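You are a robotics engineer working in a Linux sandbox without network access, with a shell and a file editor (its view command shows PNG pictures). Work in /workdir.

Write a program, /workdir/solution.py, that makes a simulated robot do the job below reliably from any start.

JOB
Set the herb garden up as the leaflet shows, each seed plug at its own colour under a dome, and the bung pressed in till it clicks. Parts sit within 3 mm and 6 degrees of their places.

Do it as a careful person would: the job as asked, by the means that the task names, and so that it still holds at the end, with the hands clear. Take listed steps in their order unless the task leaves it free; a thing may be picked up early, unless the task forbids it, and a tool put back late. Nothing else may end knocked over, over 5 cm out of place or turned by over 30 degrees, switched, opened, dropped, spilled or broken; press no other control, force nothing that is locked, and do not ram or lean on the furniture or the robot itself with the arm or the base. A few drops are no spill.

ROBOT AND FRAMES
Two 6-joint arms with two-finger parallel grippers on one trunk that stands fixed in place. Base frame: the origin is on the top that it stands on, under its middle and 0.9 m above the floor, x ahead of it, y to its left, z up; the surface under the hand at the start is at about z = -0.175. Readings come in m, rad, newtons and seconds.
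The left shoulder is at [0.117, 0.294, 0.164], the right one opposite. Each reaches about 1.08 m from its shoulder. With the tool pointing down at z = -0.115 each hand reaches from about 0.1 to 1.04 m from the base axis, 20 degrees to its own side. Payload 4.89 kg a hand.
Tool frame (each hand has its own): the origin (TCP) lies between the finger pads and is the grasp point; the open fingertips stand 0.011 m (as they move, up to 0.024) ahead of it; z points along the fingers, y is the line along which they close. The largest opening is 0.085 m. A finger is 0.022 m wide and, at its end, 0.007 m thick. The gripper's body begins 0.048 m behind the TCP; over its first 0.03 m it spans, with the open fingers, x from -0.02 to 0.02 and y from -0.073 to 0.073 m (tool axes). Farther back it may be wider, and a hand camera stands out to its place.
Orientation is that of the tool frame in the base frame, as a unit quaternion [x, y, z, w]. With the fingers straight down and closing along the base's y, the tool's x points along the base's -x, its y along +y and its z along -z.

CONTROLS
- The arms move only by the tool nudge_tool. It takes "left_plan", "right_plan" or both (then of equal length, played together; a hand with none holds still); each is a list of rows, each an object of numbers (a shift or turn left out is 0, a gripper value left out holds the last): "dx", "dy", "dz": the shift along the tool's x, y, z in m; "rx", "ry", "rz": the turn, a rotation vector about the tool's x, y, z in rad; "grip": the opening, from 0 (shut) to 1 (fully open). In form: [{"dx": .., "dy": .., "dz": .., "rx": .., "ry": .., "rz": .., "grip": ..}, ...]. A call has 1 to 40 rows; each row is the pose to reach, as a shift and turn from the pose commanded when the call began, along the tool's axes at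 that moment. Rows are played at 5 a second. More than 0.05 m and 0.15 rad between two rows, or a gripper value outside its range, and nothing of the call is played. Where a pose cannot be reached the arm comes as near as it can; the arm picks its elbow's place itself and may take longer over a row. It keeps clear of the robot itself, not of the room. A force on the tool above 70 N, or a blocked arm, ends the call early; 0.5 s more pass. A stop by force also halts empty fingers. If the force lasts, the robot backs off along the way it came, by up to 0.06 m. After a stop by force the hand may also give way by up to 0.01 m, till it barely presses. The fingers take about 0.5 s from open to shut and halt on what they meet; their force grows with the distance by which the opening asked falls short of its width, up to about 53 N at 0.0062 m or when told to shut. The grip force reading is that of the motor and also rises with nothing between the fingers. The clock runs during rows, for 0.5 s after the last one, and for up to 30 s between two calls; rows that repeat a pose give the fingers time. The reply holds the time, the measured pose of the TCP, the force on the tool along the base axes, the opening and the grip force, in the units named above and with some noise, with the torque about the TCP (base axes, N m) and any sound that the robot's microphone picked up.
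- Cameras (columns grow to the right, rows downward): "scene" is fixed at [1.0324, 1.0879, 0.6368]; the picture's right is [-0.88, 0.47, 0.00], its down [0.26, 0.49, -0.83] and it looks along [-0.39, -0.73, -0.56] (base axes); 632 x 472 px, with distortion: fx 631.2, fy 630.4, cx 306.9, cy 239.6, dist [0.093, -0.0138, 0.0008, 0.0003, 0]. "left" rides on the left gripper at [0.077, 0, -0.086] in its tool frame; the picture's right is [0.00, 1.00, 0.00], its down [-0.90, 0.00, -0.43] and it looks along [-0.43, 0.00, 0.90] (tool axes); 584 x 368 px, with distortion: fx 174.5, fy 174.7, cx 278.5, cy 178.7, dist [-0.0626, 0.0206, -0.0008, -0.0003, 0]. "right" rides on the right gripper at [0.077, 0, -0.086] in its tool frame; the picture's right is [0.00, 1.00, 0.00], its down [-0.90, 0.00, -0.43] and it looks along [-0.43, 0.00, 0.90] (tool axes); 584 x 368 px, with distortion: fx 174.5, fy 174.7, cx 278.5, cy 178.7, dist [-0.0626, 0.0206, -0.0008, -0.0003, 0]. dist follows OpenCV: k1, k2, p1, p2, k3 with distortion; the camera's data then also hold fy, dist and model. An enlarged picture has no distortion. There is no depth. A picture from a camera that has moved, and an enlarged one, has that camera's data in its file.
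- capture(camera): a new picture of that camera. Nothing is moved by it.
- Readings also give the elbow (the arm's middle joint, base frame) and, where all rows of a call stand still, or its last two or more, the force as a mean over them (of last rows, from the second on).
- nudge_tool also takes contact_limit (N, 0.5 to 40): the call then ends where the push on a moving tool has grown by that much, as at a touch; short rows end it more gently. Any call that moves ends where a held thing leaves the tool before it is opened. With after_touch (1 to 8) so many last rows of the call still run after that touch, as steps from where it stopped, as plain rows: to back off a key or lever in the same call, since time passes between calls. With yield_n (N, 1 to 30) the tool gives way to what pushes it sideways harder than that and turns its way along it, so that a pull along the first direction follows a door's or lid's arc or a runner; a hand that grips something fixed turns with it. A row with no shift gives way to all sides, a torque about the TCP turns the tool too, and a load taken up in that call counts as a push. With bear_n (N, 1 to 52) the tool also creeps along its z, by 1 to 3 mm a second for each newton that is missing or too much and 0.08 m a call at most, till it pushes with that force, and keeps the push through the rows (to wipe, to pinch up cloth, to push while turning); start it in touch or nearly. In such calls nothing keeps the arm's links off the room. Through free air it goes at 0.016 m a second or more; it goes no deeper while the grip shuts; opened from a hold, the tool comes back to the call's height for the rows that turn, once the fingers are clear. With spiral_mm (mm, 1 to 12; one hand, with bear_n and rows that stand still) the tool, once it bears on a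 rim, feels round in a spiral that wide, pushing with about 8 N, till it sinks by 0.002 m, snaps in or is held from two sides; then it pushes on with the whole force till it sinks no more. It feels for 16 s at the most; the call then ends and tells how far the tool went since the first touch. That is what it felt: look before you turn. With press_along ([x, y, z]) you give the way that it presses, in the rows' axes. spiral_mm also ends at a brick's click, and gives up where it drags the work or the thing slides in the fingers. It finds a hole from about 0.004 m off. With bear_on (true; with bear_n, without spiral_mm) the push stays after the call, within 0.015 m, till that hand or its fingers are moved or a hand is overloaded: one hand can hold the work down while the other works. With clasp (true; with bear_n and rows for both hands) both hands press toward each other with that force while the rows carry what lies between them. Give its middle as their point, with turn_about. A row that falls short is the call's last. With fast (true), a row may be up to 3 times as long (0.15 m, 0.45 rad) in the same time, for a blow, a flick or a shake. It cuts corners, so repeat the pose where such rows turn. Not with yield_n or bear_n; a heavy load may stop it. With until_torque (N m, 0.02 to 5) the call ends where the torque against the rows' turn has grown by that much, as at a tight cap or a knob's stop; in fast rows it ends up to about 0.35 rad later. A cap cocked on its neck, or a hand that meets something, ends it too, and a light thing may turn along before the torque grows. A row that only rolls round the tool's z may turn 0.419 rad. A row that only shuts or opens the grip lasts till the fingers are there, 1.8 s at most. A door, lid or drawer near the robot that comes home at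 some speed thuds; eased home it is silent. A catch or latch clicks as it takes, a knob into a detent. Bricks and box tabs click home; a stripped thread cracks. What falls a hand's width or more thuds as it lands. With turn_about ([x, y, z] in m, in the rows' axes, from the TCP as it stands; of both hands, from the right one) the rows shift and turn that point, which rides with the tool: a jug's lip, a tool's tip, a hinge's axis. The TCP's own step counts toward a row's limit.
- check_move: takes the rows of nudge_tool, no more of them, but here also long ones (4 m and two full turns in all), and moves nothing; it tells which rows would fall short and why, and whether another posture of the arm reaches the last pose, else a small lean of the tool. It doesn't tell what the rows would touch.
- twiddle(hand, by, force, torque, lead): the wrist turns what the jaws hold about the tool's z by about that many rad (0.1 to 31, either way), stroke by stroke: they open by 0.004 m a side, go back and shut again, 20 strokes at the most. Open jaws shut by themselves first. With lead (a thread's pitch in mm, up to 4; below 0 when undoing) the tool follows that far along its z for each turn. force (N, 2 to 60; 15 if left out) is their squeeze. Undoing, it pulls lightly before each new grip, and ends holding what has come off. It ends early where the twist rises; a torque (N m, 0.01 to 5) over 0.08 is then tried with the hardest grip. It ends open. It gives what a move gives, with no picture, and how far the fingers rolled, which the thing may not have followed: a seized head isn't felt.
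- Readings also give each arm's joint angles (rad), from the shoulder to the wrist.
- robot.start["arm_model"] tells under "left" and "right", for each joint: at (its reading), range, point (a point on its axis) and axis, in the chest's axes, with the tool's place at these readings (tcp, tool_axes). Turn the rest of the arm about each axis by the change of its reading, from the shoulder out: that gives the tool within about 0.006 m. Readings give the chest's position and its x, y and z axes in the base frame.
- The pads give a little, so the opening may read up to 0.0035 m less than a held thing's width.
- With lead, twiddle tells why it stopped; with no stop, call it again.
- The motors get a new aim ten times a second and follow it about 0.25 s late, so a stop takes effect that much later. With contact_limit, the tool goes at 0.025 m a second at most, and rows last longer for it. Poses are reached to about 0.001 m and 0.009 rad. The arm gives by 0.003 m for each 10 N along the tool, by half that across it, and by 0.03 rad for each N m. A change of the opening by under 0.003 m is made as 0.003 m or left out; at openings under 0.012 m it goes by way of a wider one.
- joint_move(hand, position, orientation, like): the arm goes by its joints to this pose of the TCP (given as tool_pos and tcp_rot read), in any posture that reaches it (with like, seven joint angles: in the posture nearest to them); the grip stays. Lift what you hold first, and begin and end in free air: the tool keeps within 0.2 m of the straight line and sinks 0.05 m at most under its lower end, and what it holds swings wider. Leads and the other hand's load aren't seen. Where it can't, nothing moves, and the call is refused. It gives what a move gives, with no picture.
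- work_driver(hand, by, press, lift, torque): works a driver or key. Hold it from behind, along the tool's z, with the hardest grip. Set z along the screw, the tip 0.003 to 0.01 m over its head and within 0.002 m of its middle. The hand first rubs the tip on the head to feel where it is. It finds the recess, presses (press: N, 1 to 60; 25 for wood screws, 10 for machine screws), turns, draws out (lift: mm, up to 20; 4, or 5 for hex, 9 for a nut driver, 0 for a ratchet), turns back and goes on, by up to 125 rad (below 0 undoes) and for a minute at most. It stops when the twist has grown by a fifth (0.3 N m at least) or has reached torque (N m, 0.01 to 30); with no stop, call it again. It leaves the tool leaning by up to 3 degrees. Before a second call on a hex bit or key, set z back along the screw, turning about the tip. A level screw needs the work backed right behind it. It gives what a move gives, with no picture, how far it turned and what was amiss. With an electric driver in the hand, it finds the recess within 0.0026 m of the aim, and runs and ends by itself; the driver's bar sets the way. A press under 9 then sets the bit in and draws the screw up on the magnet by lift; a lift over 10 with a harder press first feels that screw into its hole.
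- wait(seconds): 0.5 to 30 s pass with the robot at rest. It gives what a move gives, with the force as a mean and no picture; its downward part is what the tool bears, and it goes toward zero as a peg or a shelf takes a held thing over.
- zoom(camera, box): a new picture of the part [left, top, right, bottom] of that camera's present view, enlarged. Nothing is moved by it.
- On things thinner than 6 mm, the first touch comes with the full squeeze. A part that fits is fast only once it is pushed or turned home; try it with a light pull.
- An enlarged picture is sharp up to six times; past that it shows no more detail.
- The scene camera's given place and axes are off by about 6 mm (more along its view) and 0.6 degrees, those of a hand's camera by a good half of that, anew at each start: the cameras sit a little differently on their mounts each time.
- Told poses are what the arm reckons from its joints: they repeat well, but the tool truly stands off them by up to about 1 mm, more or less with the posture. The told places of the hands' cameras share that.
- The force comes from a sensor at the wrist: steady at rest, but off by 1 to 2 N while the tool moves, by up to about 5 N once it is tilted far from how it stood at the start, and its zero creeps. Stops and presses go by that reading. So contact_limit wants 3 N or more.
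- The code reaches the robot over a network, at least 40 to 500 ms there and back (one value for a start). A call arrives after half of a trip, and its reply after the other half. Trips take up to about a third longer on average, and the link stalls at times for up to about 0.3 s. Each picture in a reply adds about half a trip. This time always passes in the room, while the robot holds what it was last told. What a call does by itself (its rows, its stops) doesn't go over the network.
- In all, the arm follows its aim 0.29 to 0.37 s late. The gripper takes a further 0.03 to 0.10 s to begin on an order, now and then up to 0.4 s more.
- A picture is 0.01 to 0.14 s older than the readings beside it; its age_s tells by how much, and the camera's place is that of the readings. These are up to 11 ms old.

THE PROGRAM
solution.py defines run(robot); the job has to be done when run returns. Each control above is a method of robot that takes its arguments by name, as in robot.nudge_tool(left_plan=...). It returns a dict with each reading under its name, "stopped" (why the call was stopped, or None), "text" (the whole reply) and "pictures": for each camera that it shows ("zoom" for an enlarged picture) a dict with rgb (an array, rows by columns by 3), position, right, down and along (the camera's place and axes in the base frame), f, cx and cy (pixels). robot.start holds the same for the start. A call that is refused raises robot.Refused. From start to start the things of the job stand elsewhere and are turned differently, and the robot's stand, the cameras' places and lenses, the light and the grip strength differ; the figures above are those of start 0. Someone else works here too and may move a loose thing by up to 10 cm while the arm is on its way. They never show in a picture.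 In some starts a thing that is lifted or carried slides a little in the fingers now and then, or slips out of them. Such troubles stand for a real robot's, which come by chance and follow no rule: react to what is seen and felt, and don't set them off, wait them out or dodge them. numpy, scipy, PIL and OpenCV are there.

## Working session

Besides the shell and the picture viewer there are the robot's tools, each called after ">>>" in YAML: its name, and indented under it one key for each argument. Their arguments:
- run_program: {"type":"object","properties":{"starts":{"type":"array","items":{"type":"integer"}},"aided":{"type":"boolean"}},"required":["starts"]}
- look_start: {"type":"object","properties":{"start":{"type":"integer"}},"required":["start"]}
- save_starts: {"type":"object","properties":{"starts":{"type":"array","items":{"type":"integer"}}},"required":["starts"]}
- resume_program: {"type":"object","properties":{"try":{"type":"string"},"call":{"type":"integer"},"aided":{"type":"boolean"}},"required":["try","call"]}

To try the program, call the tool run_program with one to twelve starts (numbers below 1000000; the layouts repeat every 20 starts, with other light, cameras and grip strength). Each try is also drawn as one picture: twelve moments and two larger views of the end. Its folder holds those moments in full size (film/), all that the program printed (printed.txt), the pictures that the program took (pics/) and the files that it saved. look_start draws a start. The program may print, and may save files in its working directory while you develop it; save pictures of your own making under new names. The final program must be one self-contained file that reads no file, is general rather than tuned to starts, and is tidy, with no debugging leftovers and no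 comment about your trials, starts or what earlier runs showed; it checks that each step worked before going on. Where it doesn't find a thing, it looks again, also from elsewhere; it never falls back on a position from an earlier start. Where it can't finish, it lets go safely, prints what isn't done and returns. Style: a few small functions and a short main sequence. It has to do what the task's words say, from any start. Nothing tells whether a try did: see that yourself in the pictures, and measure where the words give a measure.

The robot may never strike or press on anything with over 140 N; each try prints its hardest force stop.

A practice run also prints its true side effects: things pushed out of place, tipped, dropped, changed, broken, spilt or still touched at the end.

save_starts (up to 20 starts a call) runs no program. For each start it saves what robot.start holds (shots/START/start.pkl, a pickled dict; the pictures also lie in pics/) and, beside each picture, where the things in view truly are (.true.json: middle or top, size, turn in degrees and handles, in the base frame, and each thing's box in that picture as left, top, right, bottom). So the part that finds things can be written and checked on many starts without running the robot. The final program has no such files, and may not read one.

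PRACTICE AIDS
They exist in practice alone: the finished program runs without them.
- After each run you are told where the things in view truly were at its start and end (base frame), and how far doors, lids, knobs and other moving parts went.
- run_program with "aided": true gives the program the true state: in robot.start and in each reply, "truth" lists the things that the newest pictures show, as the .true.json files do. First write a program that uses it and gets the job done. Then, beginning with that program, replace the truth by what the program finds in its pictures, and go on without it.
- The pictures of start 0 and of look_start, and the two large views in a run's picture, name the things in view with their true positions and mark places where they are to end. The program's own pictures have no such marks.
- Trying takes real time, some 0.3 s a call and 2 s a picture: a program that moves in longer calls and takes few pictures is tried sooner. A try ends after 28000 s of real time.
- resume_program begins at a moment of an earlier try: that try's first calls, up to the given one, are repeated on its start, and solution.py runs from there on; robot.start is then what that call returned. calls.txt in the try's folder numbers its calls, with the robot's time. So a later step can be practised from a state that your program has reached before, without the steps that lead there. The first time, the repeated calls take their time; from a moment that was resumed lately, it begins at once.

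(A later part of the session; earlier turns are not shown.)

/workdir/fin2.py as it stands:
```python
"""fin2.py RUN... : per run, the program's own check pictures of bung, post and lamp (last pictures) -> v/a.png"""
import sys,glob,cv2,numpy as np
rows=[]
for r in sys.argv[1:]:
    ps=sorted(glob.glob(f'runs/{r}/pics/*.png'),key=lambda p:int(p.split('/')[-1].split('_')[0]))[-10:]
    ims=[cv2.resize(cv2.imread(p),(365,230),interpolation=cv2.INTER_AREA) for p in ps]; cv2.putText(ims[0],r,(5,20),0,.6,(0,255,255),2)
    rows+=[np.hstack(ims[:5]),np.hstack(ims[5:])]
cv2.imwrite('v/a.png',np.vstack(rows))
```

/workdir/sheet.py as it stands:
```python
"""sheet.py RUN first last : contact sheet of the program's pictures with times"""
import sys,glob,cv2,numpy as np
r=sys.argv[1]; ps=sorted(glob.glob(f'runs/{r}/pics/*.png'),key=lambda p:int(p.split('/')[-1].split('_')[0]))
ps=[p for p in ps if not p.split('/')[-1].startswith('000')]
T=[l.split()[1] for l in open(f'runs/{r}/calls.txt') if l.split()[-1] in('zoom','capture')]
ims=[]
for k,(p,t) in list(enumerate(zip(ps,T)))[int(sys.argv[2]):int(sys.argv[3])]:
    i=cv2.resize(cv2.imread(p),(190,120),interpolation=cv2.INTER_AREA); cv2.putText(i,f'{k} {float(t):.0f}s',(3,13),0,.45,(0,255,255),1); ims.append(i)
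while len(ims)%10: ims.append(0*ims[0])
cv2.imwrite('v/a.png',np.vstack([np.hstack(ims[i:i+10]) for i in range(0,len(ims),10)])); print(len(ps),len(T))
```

```bash
cd /workdir && for r in runs/047_*; do echo "== $r"; cat $r/printed.txt; done; for r in 047_start8503 047_start8504 047_start8506 047_start8510; do python3 sheet.py $r 0 200; cp v/a.png v/s_$r.png; done; python3 fin2.py 047_start8503 047_start8504 047_start8506 047_start8510; cat src/e_main.py
```

```text
== runs/047_start8503
== runs/047_start8504
== runs/047_start8506
== runs/047_start8510
80 80
78 78
78 78
85 85


# ---------------------------------------------------------------- grasps

# where the fingertips go on an upright part (y, z), its width there, and the opening that grips it
GRASPS = {'pump': (0, 19, 32, 27), 'deck': (-29, 9, 12, 5), 'cup': (0, 34, 36, 30.5), 'dome': (0, 5, 44, 39),
          'bung': (0, 13, 22, 13), 'post': (0, 100, 16, 9), 'lamp': (0, 5, 30, 21),
          **{seed: (0, 42, 17, 12.5) for seed in SEEDS}}
# the same for one that has toppled (z, width, opening)
WAISTS = {'pump': (18, 32, 27), 'cup': (31.5, 44, 38), 'dome': (10, 44, 39), 'bung': (13, 22, 15), 'post': (112, 16, 9),
          **{seed: (33, 24.5, 18.5) for seed in SEEDS}}
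LEANS = (-.8, -.55, 0, .55, .8, 1.05)
HOVER = 25 * MM
TAMPED = ('post', 'lamp')   # square parts, which may stick part of the way in
TAPERED = ('cup', *SEEDS)   # parts that centre themselves once they are nearly in


@dataclass
class Grasp:
    """The tool's frame in the part's, the part's width and the opening that grips it."""
    tool: np.ndarray
    width: float
    shut: float
    cost: float
    seats: bool     # whether the part can be put in its place when held so

    @property
    def open(self):
        return self.width + 9 * MM

    def is_made(self, opening):
        return max(self.shut + 1.2 * MM, self.width - 5.5 * MM) < opening < self.width + 3 * MM


@dataclass(eq=False)
class Place:
    """Where a part belongs: its offset from its host, and how far it slides in (mm)."""
    kind: str
    host: 'Place'
    offset: tuple
    depth: float
    thing: Thing = None

    def poses(self):
        """The poses in which the part sits right."""
        seat = self.host.thing.pose @ frame(np.array(self.offset) * MM)
        count = SHAPES[self.kind].turns or 24
        return [seat @ spin(2 * PI * k / count) for k in range(count)]

    def nearest(self, pose):
        """The right pose that is least turned from this one."""
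        seat = min(self.poses(), key=lambda seat: skew(seat, pose))
        return seat if SHAPES[self.kind].turns else seat @ spin(turn_of(inverse(seat) @ pose)[2])


@dataclass
class Plan:
    """A way to pick a thing up. With a rest, the tool pose for that, the thing is first put down the right way up."""
    cost: float
    arm: Arm
    thing: Thing
    grasp: Grasp
    rest: np.ndarray = None

    @property
    def tool(self):
        return self.thing.pose @ self.grasp.tool


def upright_grasps(thing):
    """Grasps from above the part's top. Steeply leant ones only serve to draw a round part out of a tight corner."""
    y, z, width, shut = np.array(GRASPS[thing.kind]) * MM
    count = {0: 24, 1: 2, 4: 4}[thing.shape.turns]
    for lean, turn in product((0, .17, -.17, .35, -.35, .55, -.55, .8, -.8), range(count)):
        tool = pointing((0, y, z + (4 + 11 * min(abs(lean), .35)) * MM), PI / 2 + 2 * PI * turn / count, lean)
        yield Grasp(tool @ frame((0, 0, 4 * MM - finger_reach(width))), width, shut, abs(lean) + thing.tilt / 2,
                    abs(lean) < .4 or thing.shape.turns > 0)


def waist_grasps(thing):
    """Grasps across a toppled part, with the fingers closing along a level line."""
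    z, width, shut = np.array(WAISTS[thing.kind]) * MM
    waist, axis = carry(thing.pose, z * UP), thing.pose[:3, 2]
    room = waist[2] - thing.points()[:, 2].min() - 2 * MM
    for turn, lean in product(np.arange(0, 2 * PI, PI if abs(axis[2]) < .97 else PI / 6), LEANS):
        beyond = min((room - 11 * MM * abs(np.sin(lean))) / np.cos(lean), 7 * MM)
        tool = pointing(waist, np.arctan2(axis[1], axis[0]) + turn, lean) @ frame((0, 0, beyond - finger_reach(width)))
        yield Grasp(inverse(thing.pose) @ tool, width, shut, .6, thing.kind == 'post')


def end_grasps(thing):
    """Grasps on both ends of a part that lies too close to something to be taken by its waist."""
    length, axis = 2 * thing.shape.middle[2], thing.pose[:3, 2]
    for turn, lean in product((PI / 2, -PI / 2), (0, .3, -.3)):
        tips = pointing(thing.middle, np.arctan2(axis[1], axis[0]) + turn, lean)
        tool = tips @ frame((0, 0, 5 * MM - finger_reach(length)))
        yield Grasp(inverse(thing.pose) @ tool, length, length - 6 * MM, .8, False)


def grasps(thing):
    if thing.tilt < .8:
        yield from upright_grasps(thing)
    if thing.tilt > .3 and thing.kind in WAISTS:
        yield from waist_grasps(thing)
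    if abs(thing.tilt - PI / 2) < .35 and not thing.shape.turns:
        yield from end_grasps(thing)


def overlook(tool, height):
    """A pose above and beside the tool's, leant but little, from which the camera sees past the fingers."""
    ahead = np.interp(lean_of(tool), (.35, .8), (.025, .11))
    place = tool[:3, 3] + carry(spin(heading(tool)), (ahead, .02, height))
    return pointing(place, heading(tool), np.clip(lean_of(tool), -.35, .35))


def pick_height(bench, thing, tool):
    return max(bench.level + .1, thing.points()[:, 2].max() + .045) + .024 - tool[2, 3]


def way_cost(bench, arm, tool, height, grasp, ignore=None):
    """The cost of going down to a pose with the fingers just open, and of looking at it from above."""
    if tool[2, 2] > -.45:
        return 9
    poses = [tool, raised(tool, height / 3), raised(tool, height * 2 / 3), overlook(tool, height)]
    costs = [bench.cost(arm, pose, grasp.open, ignore=ignore) for pose in poses]
    return max(costs) if max(costs[2:]) < 1 else 9


def pick_cost(bench, plan):
    return way_cost(bench, plan.arm, plan.tool, pick_height(bench, plan.thing, plan.tool), plan.grasp, plan.thing)


def best_seat(bench, arm, place, hold, grasp):
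    """The cost and tool pose of the easiest way to seat a part that is held so."""
    return min(((way_cost(bench, arm, tool, place.depth * MM + 2 * HOVER, grasp, place.host.thing), tool)
                for tool in (seat @ inverse(hold) for seat in place.poses())), key=lambda way: way[0])


def retake_cost(bench, arm, part, opening, ignore):
    """The cost of taking a part again: from above, or, if it lies, leaning over its top so as to stand it up."""
    yaw, lean = np.arctan2(part.pose[1, 2], part.pose[0, 2]), .8 * (part.tilt > .8)
    return min(bench.cost(arm, pointing(part.middle + .02 * UP, yaw + turn, lean * side), opening, .02, ignore)
               for turn, side in ((0, 1), (PI, -1)))


def best_rest(bench, plan):
    """The cost and tool pose of the best way to put a toppled part down: upright, or else at least lying free."""
    thing, arm, lean = plan.thing, plan.arm, lean_of(plan.tool)
    axis = (spin(-heading(plan.tool)) @ thing.pose)[:3, 2]
    leans = {tilt: lean + wrap(tilt - np.arctan2(axis[0], axis[2])) for tilt in (0, PI / 2, -PI / 2)}
    if abs(axis[1]) > .7:
        leans = {PI / 2: 0}
    ways = [(9, None)]
    for tilt in [tilt for tilt in leans if LEANS[0] - .05 < leans[tilt] < LEANS[-1] + .05]:
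        for spot, yaw in product(bench.free_spots(thing), np.arange(8) * PI / 4):
            tool = pointing((0, 0, 0), yaw, leans[tilt])
            part = Thing(thing.kind, tool @ inverse(plan.grasp.tool))
            tool[:3, 3] = spot - (*part.middle[:2], part.points()[:, 2].min())
            cost = way_cost(bench, arm, tool, .09, plan.grasp, thing) + .1 * gap(tool, plan.tool)
            part.pose = tool @ inverse(plan.grasp.tool)
            cost += .8 * bool(tilt) + min(retake_cost(bench, arm, part, plan.grasp.open, thing), 1 if tilt else .4)
            ways.append((cost + .3 * abs(tool[1, 3] - arm.base[1]), tool))
    return min(ways, key=lambda way: way[0])


def best_plan(bench, things, place, failed):
    """The arm, thing and grasp that serve best both to pick the part and to put it down again, if there are any."""
    plans = [Plan(0, arm, thing, grasp) for thing in things for arm in bench.arms for grasp in grasps(thing)]
    for plan in plans:
        plan.cost = (bench.cost(plan.arm, plan.tool, plan.grasp.open, ignore=plan.thing) + plan.grasp.cost
                     + .3 * abs(plan.tool[1, 3] - plan.arm.base[1]) + 2 * max(.55 - plan.thing.score, 0)
                     + sum(.9 * np.exp(-3 * np.linalg.norm((plan.tool - tool)[:3] * (1, 1, 1, 50))) for tool in failed))
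    best, endings = Plan(6, None, None, None), {}
    for plan in sorted(plans, key=lambda plan: plan.cost):
        if plan.cost + .03 > best.cost:
            break
        way = plan.arm, plan.thing, *plan.grasp.tool[0 if plan.thing.shape.turns else 2:].round(3).flat
        if way not in endings:      # it is the same for all turns about a round part's axis
            endings[way] = ((best_seat(bench, plan.arm, place, inverse(plan.grasp.tool), plan.grasp)[0], None)
                            if plan.grasp.seats else best_rest(bench, plan))
        cost, plan.rest = endings[way]
        plan.cost += max(pick_cost(bench, plan) - .06, 0) + max(cost - .06, 0)
        best = min(best, plan, key=lambda plan: plan.cost)
    return best if best.arm else None


# ---------------------------------------------------------------- picking and placing

def inspect(bench, arm, thing):
    """Measures the thing and notes its neighbours. If it has gone or may have toppled, looks for it and says so."""
    last, centre, upright = copy(thing), thing.middle, thing.tilt < .3
    view = arm.look(np.vstack([thing.points(), around(centre, .07)]))
    bench.loose.remove(thing)
    fit(thing, [view.plain()], (8, 4, 2, 1, .6), LOOSE if upright else LYING, bench.built)
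    bench.scan(view, SMALL, centre, .11)
    rivals = [other.score for other in bench.loose if other.kind != thing.kind and other.overlaps(thing)]
    if thing.score < (.42 if upright else .3) or judge(thing, [view], bench.built) < max(rivals, default=0):
        bench.scan(arm.look(), [thing.kind], centre, .25)
        if not any(other.kind == thing.kind and np.linalg.norm(other.middle - centre) < .15 for other in bench.loose):
            bench.miss(last)
        return False
    bench.loose = [other for other in bench.loose if not other.overlaps(thing)]
    if thing.sought or thing.kind == 'dome' or thing.score > .6:
        bench.loose.append(thing)
        return True
    thing.sought = True
    if not bench.seek(thing):
        bench.loose.append(thing)
    return False


def pick(bench, plan):
    """Carries out the plan if the thing is where it was expected. Tells whether the hand holds it."""
    arm, thing, grasp = plan.arm, plan.thing, plan.grasp
    aimed, expected, height = plan.tool, pick_cost(bench, plan), pick_height(bench, thing, plan.tool)
    if not bench.travel(arm, overlook(aimed, height), grasp.open) or not inspect(bench, arm, thing):
        return False
    if gap(plan.tool, aimed) > 12 * MM or pick_cost(bench, plan) > max(expected + .2, .5):
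        return False
    above, outlook = raised(plan.tool, height), arm.pose
    if arm.move(above) and gap(arm.pose, above) < 3 * MM:
        arm.settle(raised(above, -30 * MM))
        if not arm.feel(plan.tool, 4, 4 * MM) or gap(arm.pose, plan.tool) < 2.5 * MM:
            arm.grip(grasp.shut)
            if grasp.is_made(arm.opening) and not arm.overloaded:
                bench.take(thing)
                arm.held, arm.grasp, arm.origin, arm.hold = thing, grasp, arm.pose, inverse(arm.pose) @ thing.pose
                arm.hold[1, 3] = inverse(grasp.tool)[1, 3]
                return True
            arm.grip(grasp.open)
            bench.miss(thing)
        arm.move(above)
    arm.move(outlook)
    return False


def let_go(arm):
    """Opens the fingers and draws the hand up clear of the part."""
    part, arm.held, tool = arm.held, None, arm.pose
    part.pose = tool @ arm.hold
    arm.grip(arm.grasp.open)
    height = part.points()[:, 2].max() + .07 - tool[2, 3]
    arm.follow(between(tool, raised(tool, height), .015) + [raised(tool, height)])
    arm.move(overlook(tool, height))
    return part


def put_down(bench, arm, rest):
    """Sets the held part down by touch: at the rest, or where it is if the way there is barred."""
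    bench.travel(arm, raised(rest, .03))
    foot = Thing(arm.held.kind, arm.pose @ arm.hold).points()[:, 2].min()
    arm.feel(raised(arm.pose, bench.level - .01 - foot), 4)
    return let_go(arm)


def fetch(bench, place):
    """Picks a part for the place, standing it up first if need be, and returns the arm that holds it."""
    failed = []
    for _ in range(16):
        things = bench.candidates(place.kind)
        if not things:
            raise Stuck(f'no {place.kind} was found')
        astray = [thing for thing in things if bench.is_on_garden(thing)]
        plan = best_plan(bench, astray or things, place, failed)
        if plan is None:
            for thing in astray or things:
                bench.miss(thing)
        elif not pick(bench, plan):
            failed.append(plan.tool)
        elif plan.rest is None:
            return plan.arm
        else:
            bench.seek(put_down(bench, plan.arm, plan.rest))
    raise Stuck(f'the {place.kind} could not be picked up')


def measure_hold(arm, view):
    """Measures the held part, which may have slid or tipped in the fingers. The best of several searches counts."""
    pads, expected = arm.pose @ frame((0, 0, .015)), arm.pose @ arm.hold
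    tips, widths = (0,), [(2,), (4, 2), (8, 4, 2)]
    if arm.held.shape.turns:
        tips, widths = (0, -.07, .07, -.14, .14, -.21, .21), widths[:2]
    fits = [fit(Thing(arm.held.kind, pads @ frame(turn=(0, tip, 0)) @ inverse(pads) @ expected), [view.plain()],
                (*coarse, 1, .6, .4), IN_HAND, pivot=pads) for tip, coarse in product(tips, widths)]
    best = max(fits, key=lambda part: part.score - skew(expected, part.pose) / 2)
    if best.score > .3:
        arm.hold = inverse(arm.pose) @ best.pose
    arm.held.pose, arm.held.score = arm.pose @ arm.hold, best.score


def measure(bench, arm, place, tool):
    """Measures the held part and its place. Returns the tool pose that seats it, and whether the garden was seen."""
    part, host = arm.held, place.host.thing
    mouth = raised(place.nearest(tool @ arm.hold), place.depth * MM)[:3, 3]
    view = arm.look(np.vstack([carry(arm.pose @ arm.hold, part.shape.rims[:, :3]), around(mouth, .045)]))
    measure_hold(arm, view)
    seen = bench.track(view, [part])
    if seen and host.kind in ('cup', 'post'):
        lean = .02 * (host.kind == 'post')
        others = [thing for thing in bench.built + [part] if thing is not host]
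        again = fit(Thing(host.kind, host.pose), [view], (2, 1, .6), (MM, MM, 0, lean, lean, .01, 0, 0), others)
        host.pose = again.pose if again.score > .3 else host.pose
    return place.nearest(tool @ arm.hold) @ inverse(arm.hold), seen


def press_home(bench, arm, place):
    """Presses the bung till it clicks. A new grip, a quarter turn round, sets straight one that has gone askew."""
    home = raised(place.nearest(arm.pose @ inverse(arm.grasp.tool)), 2 * MM)
    along, *turned = (home @ spin(turn) @ arm.grasp.tool for turn in (0, PI / 2, -PI / 2))
    across = min(turned, key=lambda tool: bench.cost(arm, tool, arm.grasp.open, ignore=place.host.thing))
    arm.clicked = False
    arm.press()
    for tool in (across, along, across):
        if arm.clicked:
            return
        part, arm.held = arm.held, None
        arm.grip(arm.grasp.open)
        arm.settle(tool)
        arm.held, arm.hold = part, inverse(arm.grasp.tool)
        arm.grip(arm.grasp.shut)
        arm.press()
    if not arm.clicked:
        let_go(arm)
        raise Stuck('the bung would not click')


def ease_in(bench, arm, place, tool):
    """Lowers the part by touch, feeling round for the mouth if it lands on the rim. Tells whether it went in."""
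    def is_within(height):
        return arm.pose[2, 3] < tool[2, 3] + height * MM

    above, below = raised(tool, (place.depth + 4) * MM), raised(tool, -8 * MM)
    if arm.feel(above, 8, 5 * MM):
        return False
    arm.settle(above)
    if not arm.feel(below, 5):
        return False
    if place.kind == 'bung':
        press_home(bench, arm, place)
        return True
    enough = 11 if place.kind in TAMPED else 5 if place.kind in TAPERED else 2.5
    if not is_within(2.5):
        arm.feel(below, 15 if place.kind in TAMPED else 10, MM)
    if not is_within(enough):
        arm.wiggle()
    return is_within(enough)


def approach(bench, arm, hover):
    """Carries the held part over its place. Below the garden's top it goes by touch, as the garden may have moved."""
    top = max(thing.points()[:, 2].max() for thing in bench.built)
    foot = Thing(arm.held.kind, hover @ arm.hold).points()[:, 2].min()
    return (bench.travel(arm, raised(hover, max(top + .015 - foot, 0)))
            and not arm.feel(hover, 6, 4 * MM) and arm.move(hover))


def seat(bench, arm, place):
    """Carries the held part to its place and puts it in. Tells whether that worked."""
    height = place.depth * MM + HOVER
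    if place.kind == 'bung' and gap(arm.pose @ arm.hold, place.poses()[0]) < 7 * MM:
        press_home(bench, arm, place)   # drawing it out of its hole again would lift the deck
        return True
    for attempt in range(3):
        if attempt:
            bench.regard()
        cost, tool = best_seat(bench, arm, place, arm.hold, arm.grasp)
        if cost > 6 or not approach(bench, arm, raised(tool, height)):
            continue
        for _ in range(3):
            aimed, (tool, seen) = tool, measure(bench, arm, place, tool)
            if gap(tool, aimed) < 2.5 * MM and skew(tool, aimed) < .03:
                break
            arm.move(raised(tool, height))
        if attempt and arm.held.score < .3:
            break
        if attempt or (seen and arm.held.score > .3):
            if ease_in(bench, arm, place, tool):
                return True
            arm.move(raised(tool, height))
    return False


def tamp(bench, arm, place):
    """Presses a part home with the shut fingers."""
    top = carry(place.poses()[0], (SHAPES[place.kind].rims[:, 2].max() + finger_reach(0)) * UP)
    turn = min(np.arange(-2, 3) * PI / 4,
               key=lambda turn: bench.cost(arm, pointing(top, heading(arm.pose) + turn), 0) + abs(turn) / 10)
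    tool = pointing(top, heading(arm.pose) + turn)
    if bench.travel(arm, raised(tool, .035), 0):
        arm.feel(raised(tool, -8 * MM), 18, 3 * MM)
        arm.move(raised(tool, .035))
        arm.move(overlook(tool, .05), .04)


def sits_right(bench, views, place, part):
    """Whether the pictures show the part in its place."""
    for view in views:
        bench.track(view, [part])
    views = [view.plain() for view in views]
    part.pose = right = place.poses()[0]
    fit(part, views, (5, 2.5, 1, .6), PLACED, bench.built)
    error = inverse(right) @ part.pose
    if (part.score < (.27 if part.kind == 'lamp' else .4) or abs(error[2, 3]) > 3 * MM
            or gap(right, part.pose) > 6 * MM or skew(right, part.pose) > .1):
        return False
    part.pose = frame((*error[:2, 3] @ right[:2, :2].T, 0)) @ right
    fit(part, views, (1.5, 1, .6), SEATED, bench.built)
    if part.kind == 'deck':
        bench.shift(part.pose @ inverse(right))
    return True


def sits_right_from_two_sides(bench, place, part):
    bench.built.append(part)
    views = bench.stereo(part.middle, .18 + part.shape.span, part.shape.span + .04)
    bench.built.remove(part)
    return bool(views) and sits_right(bench, views, place, part)


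def finish(bench, arm, place):
    """Lets go of a part that has gone in and checks it. Tells whether it sits right; if not, it is looked for."""
    part = let_go(arm)
    if part.kind in TAMPED:
        tamp(bench, arm, place)
    view = arm.look(np.vstack([part.points(), around(part.middle, .05)]))
    clicked = part.kind == 'bung' and arm.clicked
    if sits_right(bench, [view], place, part) or clicked or sits_right_from_two_sides(bench, place, part):
        place.thing = part
        bench.built.append(part)
        return True
    bench.seek(part)
    return False


def mend(bench, place):
    """Makes sure that a part is still in its place, and puts it back if it is not."""
    bench.built.remove(place.thing)
    if sits_right_from_two_sides(bench, place, place.thing):
        bench.built.append(place.thing)
    else:
        bench.seek(place.thing)
        assemble(bench, place)


def assemble(bench, place):
    """Fetches a part, seats it and checks it. One that falls or sits badly is looked for and taken again."""
    for attempt in range(6):
        if attempt and place.kind == 'lamp':
            mend(bench, place.host)
        try:
            arm = fetch(bench, place)
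            if not seat(bench, arm, place):
                bench.seek(put_down(bench, arm, arm.origin))
            elif finish(bench, arm, place):
                return
        except Slipped as slip:
            any(map(bench.seek, slip.args))
    raise Stuck(f'the {place.kind} does not sit right')


def colours_of(view, deck):
    """The seed colour that is marked beside each hole."""
    hues = [np.angle(np.mean(np.exp(1j * np.radians(view.sample(view.hsv[..., 0], carry(
        deck.pose, [((x + k) * MM, y * MM, 6 * MM) for k in range(-10, 11, 2)]))[0])))) for x, y in MARKS]
    return max(permutations(SEEDS), key=lambda seeds: sum(np.cos(hue - np.radians(COLOURS[seed][0]))
                                                          for hue, seed in zip(hues, seeds)))


def steps(bench):
    """The places in the leaflet's order."""
    tank = Place('tank', None, (0, 0, 0), 0, bench.survey())
    yield Place('pump', tank, (*CRADLE, 12), 10)
    bench.regard()
    yield (deck := Place('deck', tank, (0, 0, 62), 8))
    seeds = colours_of(bench.regard(), deck.thing)
    cups = [Place('cup', deck, (*hole, -24), 30) for hole in HOLES]
    yield from cups
    for cup, seed in zip(cups, seeds):
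        yield Place(seed, cup, (0, 0, 3), 39)
    for cup in cups:
        yield Place('dome', cup, (0, 0, 32.5), 26)
    yield Place('bung', deck, (*BUNG_HOLE, 0), 6)
    yield (post := Place('post', tank, (*SOCKET, 45), 25))
    yield Place('lamp', post, (0, 0, 125), 20)


def park(bench):
    """Sets down whatever is still held and takes both hands away."""
    for arm in bench.arms:
        if arm.held:
            with suppress(Slipped):
                put_down(bench, arm, arm.origin)
    bench.withdraw()


def run(robot):
    bench = Bench(robot)
    try:
        for place in steps(bench):
            assemble(bench, place)
    except (Stuck, robot.Refused) as reason:
        left = Counter(KIT) - Counter(thing.kind for thing in bench.built)
        print(f'Stopped: {reason}. Not done:', ', '.join(f'{count} x {kind}' for kind, count in left.items()))
    park(bench)
```

View /workdir/v/a.png

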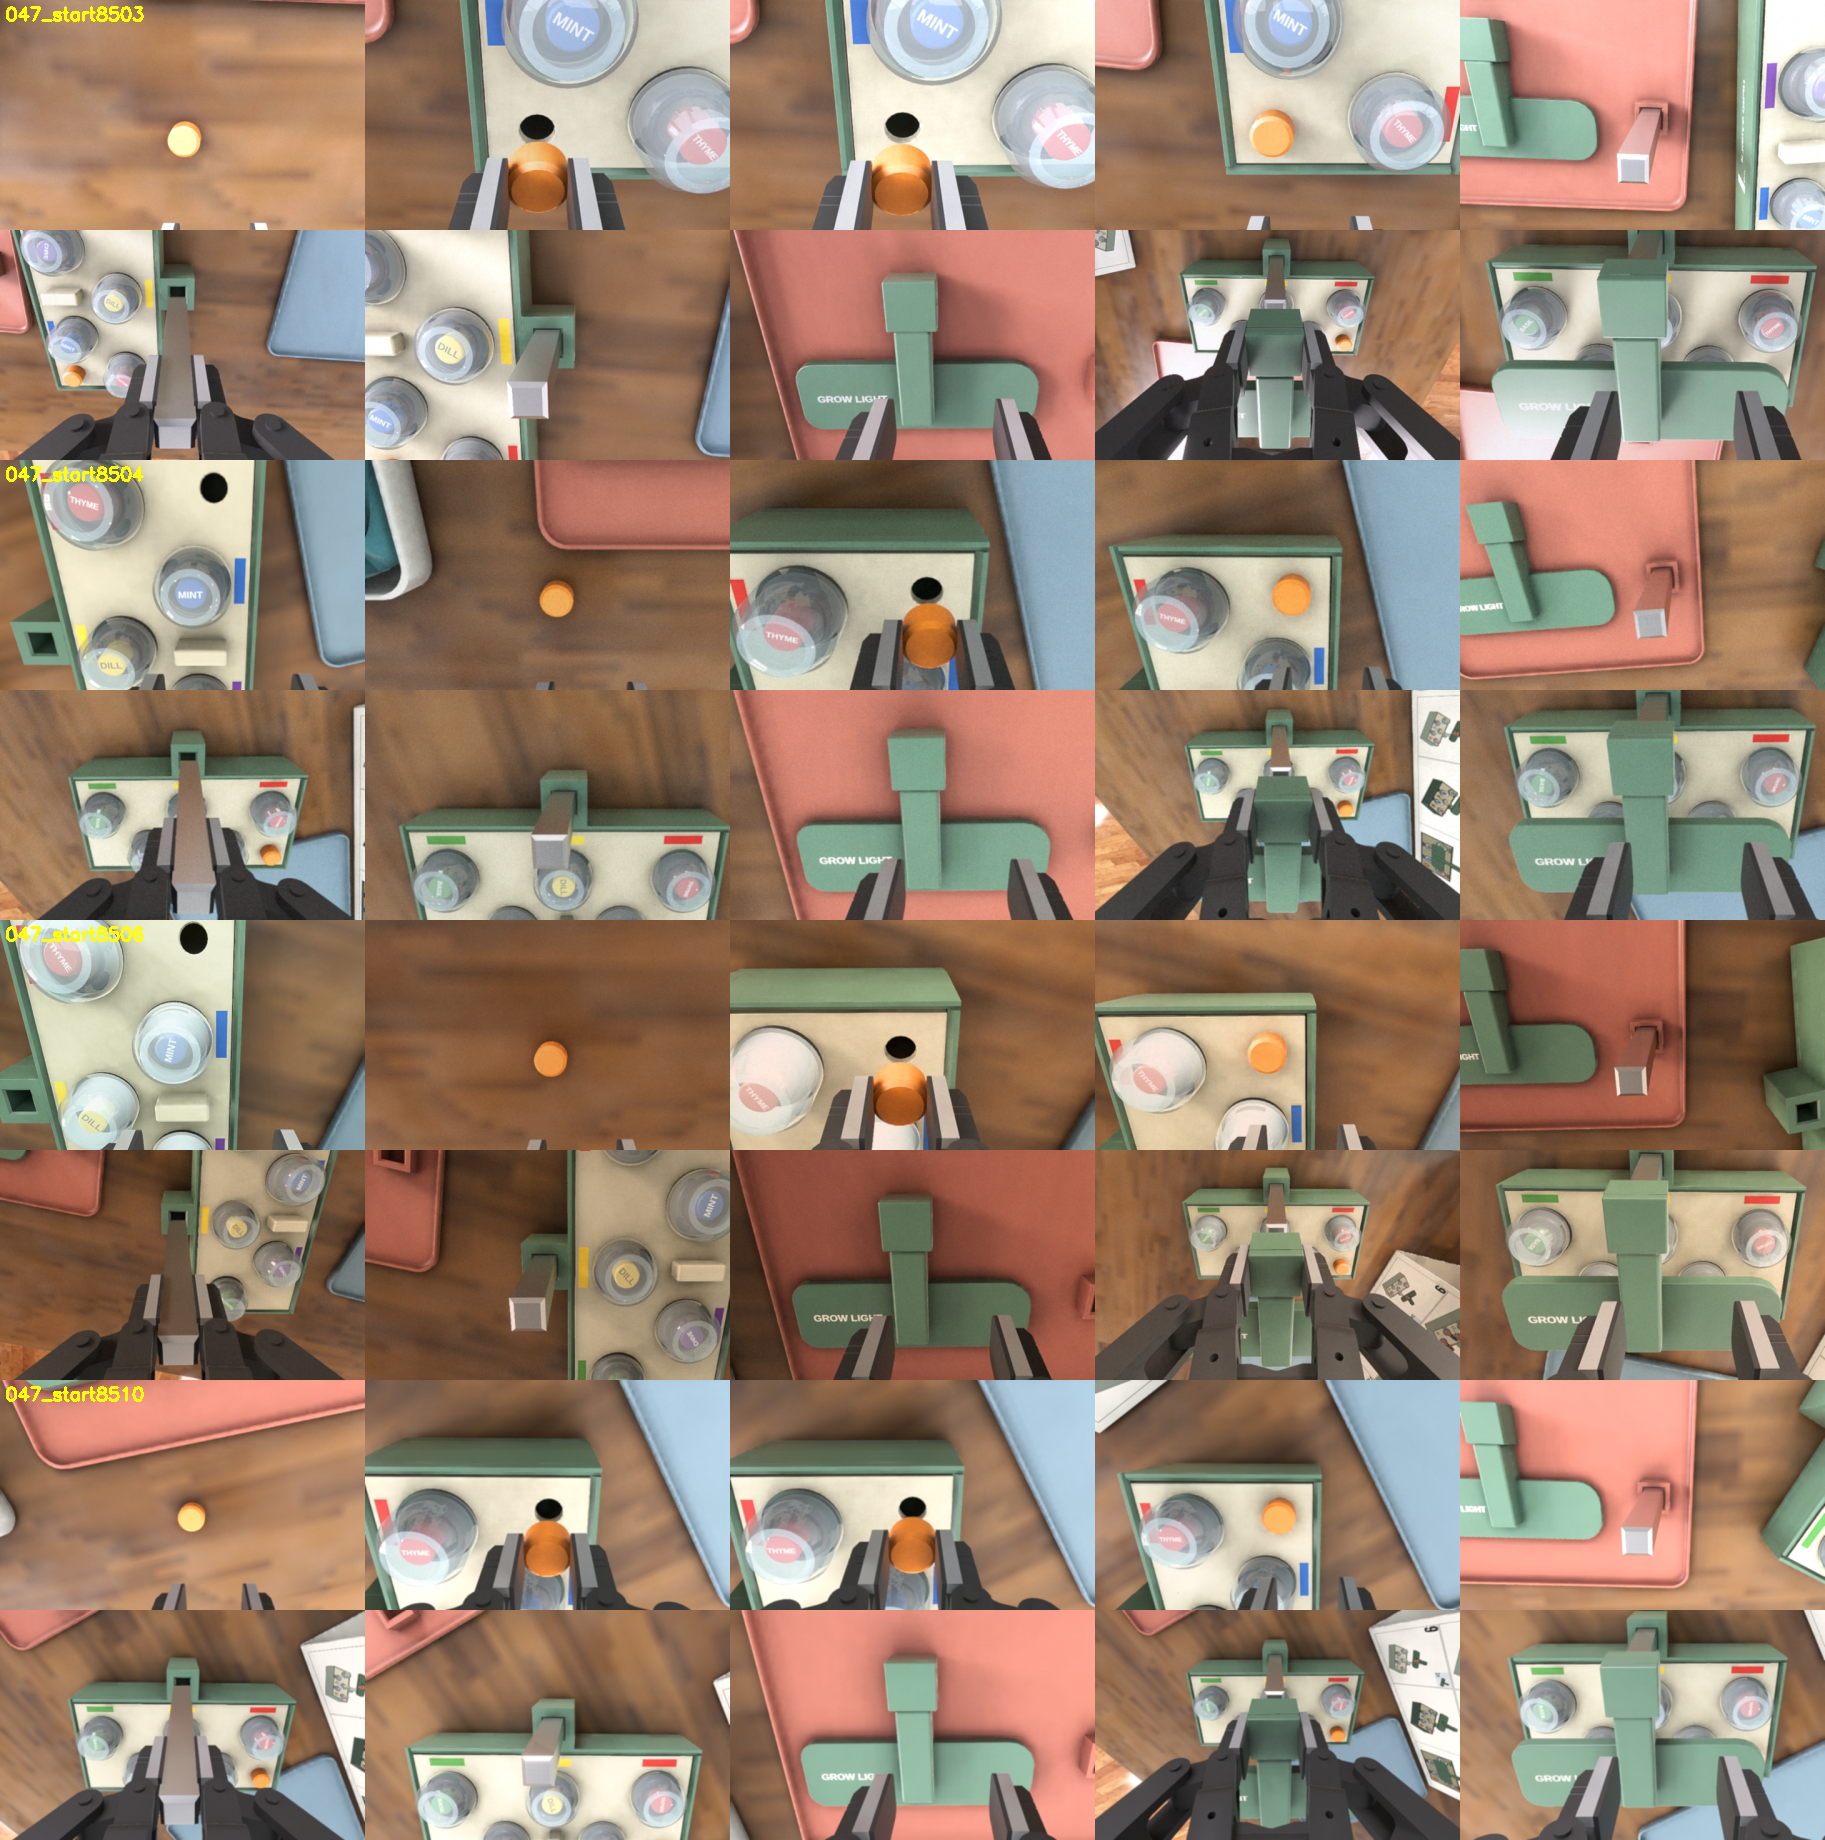

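>>> run_program:
  starts: [8613,8615,8618,8619]

```text
start 8613: the program ran to its end; ended at 1176 s after 530 calls; force stops 0; side effects: none; picture: runs/048_start8613/film.png
truly, at the start (base frame, m): herb garden tank middle [0.54, 0.062, -0.14], turned -5.0 degrees; little water pump middle [0.615, -0.133, -0.149], turned 94.0 degrees; planting deck middle [0.421, -0.248, -0.158], turned 94.0 degrees; black net cup middle [0.404, 0.259, -0.15], turned 90.0 degrees; basil seed plug middle [0.478, 0.387, -0.144], turned 90.0 degrees; clear sprouting dome middle [0.404, 0.451, -0.154], turned 90.0 degrees; black net cup middle [0.404, 0.387, -0.15], turned 90.0 degrees; chive seed plug middle [0.793, 0.369, -0.148], turned -161.0 degrees; clear sprouting dome middle [0.478, 0.259, -0.154], turned 90.0 degrees; black net cup middle [0.478, 0.323, -0.15], turned 90.0 degrees; dill seed plug middle [0.404, 0.323, -0.144], turned 90.0 degrees; clear sprouting dome middle [0.606, 0.338, -0.154], turned -110.0 degrees; black net cup middle [0.478, 0.451, -0.15], turned 90.0 degrees; mint seed plug middle [0.552, 0.323, -0.144], turned 90.0 degrees; clear sprouting dome middle [0.626, 0.259, -0.154], turned 90.0 degrees; black net cup middle [0.552, 0.259, -0.15], turned 90.0 degrees
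truly, at the end (base frame, m): herb garden tank middle [0.54, 0.062, -0.14], turned -5.0 degrees; little water pump middle [0.478, 0.05, -0.141], turned -1.0 degrees; planting deck middle [0.538, 0.045, -0.1], turned -5.0 degrees; black net cup middle [0.49, 0.022, -0.116], turned 54.0 degrees; basil seed plug middle [0.448, 0.077, -0.106], turned 54.0 degrees; clear sprouting dome middle [0.448, 0.076, -0.087], turned 40.0 degrees; black net cup middle [0.448, 0.077, -0.116], turned 54.0 degrees; chive seed plug middle [0.491, 0.022, -0.106], turned 163.0 degrees; clear sprouting dome middle [0.491, 0.022, -0.087], turned 70.0 degrees; black net cup middle [0.54, 0.07, -0.116], turned 70.0 degrees; dill seed plug middle [0.54, 0.069, -0.106], turned 69.0 degrees; clear sprouting dome middle [0.541, 0.069, -0.087], turned -158.0 degrees; black net cup middle [0.58, 0.015, -0.116], turned 38.0 degrees; mint seed plug middle [0.58, 0.015, -0.106], turned 70.0 degrees; clear sprouting dome middle [0.631, 0.062, -0.087], turned 70.0 degrees; black net cup middle [0.631, 0.062, -0.116], turned 70.0 degrees

start 8615: the program ran to its end; ended at 1300 s after 532 calls; force stops 0; side effects: none; picture: runs/048_start8615/film.png
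truly, at the start (base frame, m): herb garden tank middle [0.577, 0.033, -0.14], turned 5.0 degrees; little water pump middle [0.62, -0.2, -0.149], turned 94.0 degrees; planting deck middle [0.426, -0.314, -0.158], turned 94.0 degrees; black net cup middle [0.404, 0.209, -0.15], turned 90.0 degrees; basil seed plug middle [0.478, 0.337, -0.144], turned 90.0 degrees; clear sprouting dome middle [0.404, 0.401, -0.154], turned 90.0 degrees; black net cup middle [0.404, 0.337, -0.15], turned 90.0 degrees; chive seed plug middle [0.657, 0.297, -0.144], turned -67.0 degrees; clear sprouting dome middle [0.478, 0.209, -0.154], turned 90.0 degrees; black net cup middle [0.478, 0.273, -0.15], turned 90.0 degrees; dill seed plug middle [0.404, 0.273, -0.144], turned 90.0 degrees; clear sprouting dome middle [0.552, 0.337, -0.154], turned 90.0 degrees; black net cup middle [0.478, 0.401, -0.15], turned 90.0 degrees; mint seed plug middle [0.552, 0.273, -0.144], turned 90.0 degrees; clear sprouting dome middle [0.626, 0.209, -0.154], turned 90.0 degrees; black net cup middle [0.552, 0.209, -0.15], turned 90.0 degrees
truly, at the end (base frame, m): herb garden tank middle [0.577, 0.033, -0.14], turned 5.0 degrees; little water pump middle [0.519, 0.012, -0.141], turned 175.0 degrees; planting deck middle [0.578, 0.017, -0.1], turned 5.0 degrees; black net cup middle [0.535, -0.013, -0.116], turned 83.0 degrees; basil seed plug middle [0.484, 0.033, -0.106], turned 66.0 degrees; clear sprouting dome middle [0.486, 0.033, -0.087], turned 50.0 degrees; black net cup middle [0.576, 0.041, -0.116], turned 50.0 degrees; chive seed plug middle [0.535, -0.012, -0.106], turned -92.0 degrees; clear sprouting dome middle [0.668, 0.05, -0.087], turned 82.0 degrees; black net cup middle [0.668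, 0.049, -0.116], turned 65.0 degrees; dill seed plug middle [0.576, 0.04, -0.106], turned 67.0 degrees; clear sprouting dome middle [0.576, 0.041, -0.087], turned 51.0 degrees; black net cup middle [0.485, 0.033, -0.116], turned 79.0 degrees; mint seed plug middle [0.626, -0.004, -0.106], turned 65.0 degrees; clear sprouting dome middle [0.535, -0.013, -0.087], turned 96.0 degrees; black net cup middle [0.626, -0.004, -0.116], turned 83.0 degrees

start 8618: the program ran to its end; ended at 1125 s after 511 calls; force stops 0; side effects: none; picture: runs/048_start8618/film.png
truly, at the start (base frame, m): herb garden tank middle [0.545, -0.057, -0.14], turned 154.0 degrees; little water pump middle [0.62, -0.256, -0.149], turned 88.0 degrees; planting deck middle [0.414, -0.348, -0.158], turned 88.0 degrees; black net cup middle [0.404, 0.159, -0.15], turned 90.0 degrees; basil seed plug middle [0.478, 0.287, -0.144], turned 90.0 degrees; clear sprouting dome middle [0.404, 0.351, -0.154], turned 90.0 degrees; black net cup middle [0.404, 0.287, -0.15], turned 90.0 degrees; chive seed plug middle [0.722, 0.2, -0.148], turned -158.0 degrees; clear sprouting dome middle [0.478, 0.159, -0.154], turned 90.0 degrees; black net cup middle [0.478, 0.223, -0.15], turned 90.0 degrees; dill seed plug middle [0.404, 0.223, -0.144], turned 90.0 degrees; clear sprouting dome middle [0.552, 0.287, -0.154], turned 90.0 degrees; black net cup middle [0.478, 0.351, -0.15], turned 90.0 degrees; mint seed plug middle [0.552, 0.223, -0.144], turned 90.0 degrees; clear sprouting dome middle [0.626, 0.159, -0.154], turned 90.0 degrees; black net cup middle [0.552, 0.159, -0.15], turned 90.0 degrees
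truly, at the end (base frame, m): herb garden tank middle [0.545, -0.057, -0.14], turned 154.0 degrees; little water pump middle [0.606, -0.068, -0.141], turned 62.0 degrees; planting deck middle [0.553, -0.042, -0.1], turned 154.0 degrees; black net cup middle [0.523, 0.002, -0.116], turned 80.0 degrees; basil seed plug middle [0.625, -0.103, -0.106], turned 64.0 degrees; clear sprouting dome middle [0.626, -0.104, -0.087], turned 48.0 degrees; black net cup middle [0.543, -0.063, -0.116], turned 64.0 degrees; chive seed plug middle [0.607, -0.039, -0.106], turned 175.0 degrees; clear sprouting dome middle [0.523, 0.002, -0.087], turned 80.0 degrees; black net cup middle [0.458, -0.023, -0.116], turned 63.0 degrees; dill seed plug middle [0.543, -0.063, -0.106], turned 79.0 degrees; clear sprouting dome middle [0.543, -0.064, -0.087], turned 19.0 degrees; black net cup middle [0.625, -0.103, -0.116], turned 47.0 degrees; mint seed plug middle [0.522, 0.002, -0.106], turned 63.0 degrees; clear sprouting dome middle [0.606, -0.039, -0.087], turned 81.0 degrees; black net cup middle [0.606, -0.039, -0.116], turned 81.0 degrees

start 8619: the program ran to its end; ended at 1117 s after 522 calls; force stops 0; side effects: none; picture: runs/048_start8619/film.png
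truly, at the start (base frame, m): herb garden tank middle [0.569, 0.047, -0.14], turned -86.0 degrees; little water pump middle [0.616, -0.157, -0.149], turned 91.0 degrees; planting deck middle [0.416, -0.261, -0.158], turned 91.0 degrees; black net cup middle [0.404, 0.259, -0.15], turned 90.0 degrees; basil seed plug middle [0.478, 0.387, -0.144], turned 90.0 degrees; clear sprouting dome middle [0.404, 0.451, -0.154], turned 90.0 degrees; black net cup middle [0.404, 0.387, -0.15], turned 90.0 degrees; chive seed plug middle [0.649, 0.345, -0.144], turned 176.0 degrees; clear sprouting dome middle [0.478, 0.259, -0.154], turned 90.0 degrees; black net cup middle [0.478, 0.323, -0.15], turned 90.0 degrees; dill seed plug middle [0.404, 0.323, -0.144], turned 90.0 degrees; clear sprouting dome middle [0.552, 0.387, -0.154], turned 90.0 degrees; black net cup middle [0.478, 0.451, -0.15], turned 90.0 degrees; mint seed plug middle [0.552, 0.323, -0.144], turned 90.0 degrees; clear sprouting dome middle [0.626, 0.259, -0.154], turned 90.0 degrees; black net cup middle [0.552, 0.259, -0.15], turned 90.0 degrees
truly, at the end (base frame, m): herb garden tank middle [0.569, 0.047, -0.14], turned -86.0 degrees; little water pump middle [0.549, 0.106, -0.141], turned 81.0 degrees; planting deck middle [0.552, 0.045, -0.1], turned -86.0 degrees; black net cup middle [0.524, 0.089, -0.116], turned 63.0 degrees; basil seed plug middle [0.57, 0.138, -0.106], turned 64.0 degrees; clear sprouting dome middle [0.57, 0.138, -0.087], turned 49.0 degrees; black net cup middle [0.57, 0.138, -0.116], turned 18.0 degrees; chive seed plug middle [0.524, 0.089, -0.106], turned 149.0 degrees; clear sprouting dome middle [0.53, -0.003, -0.087], turned 3.0 degrees; black net cup middle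 [0.575, 0.047, -0.116], turned 64.0 degrees; dill seed plug middle [0.576, 0.047, -0.106], turned 63.0 degrees; clear sprouting dome middle [0.576, 0.047, -0.087], turned 48.0 degrees; black net cup middle [0.53, -0.003, -0.116], turned 35.0 degrees; mint seed plug middle [0.53, -0.003, -0.106], turned 65.0 degrees; clear sprouting dome middle [0.583, -0.046, -0.087], turned 64.0 degrees; black net cup middle [0.582, -0.045, -0.116], turned 33.0 degrees
```

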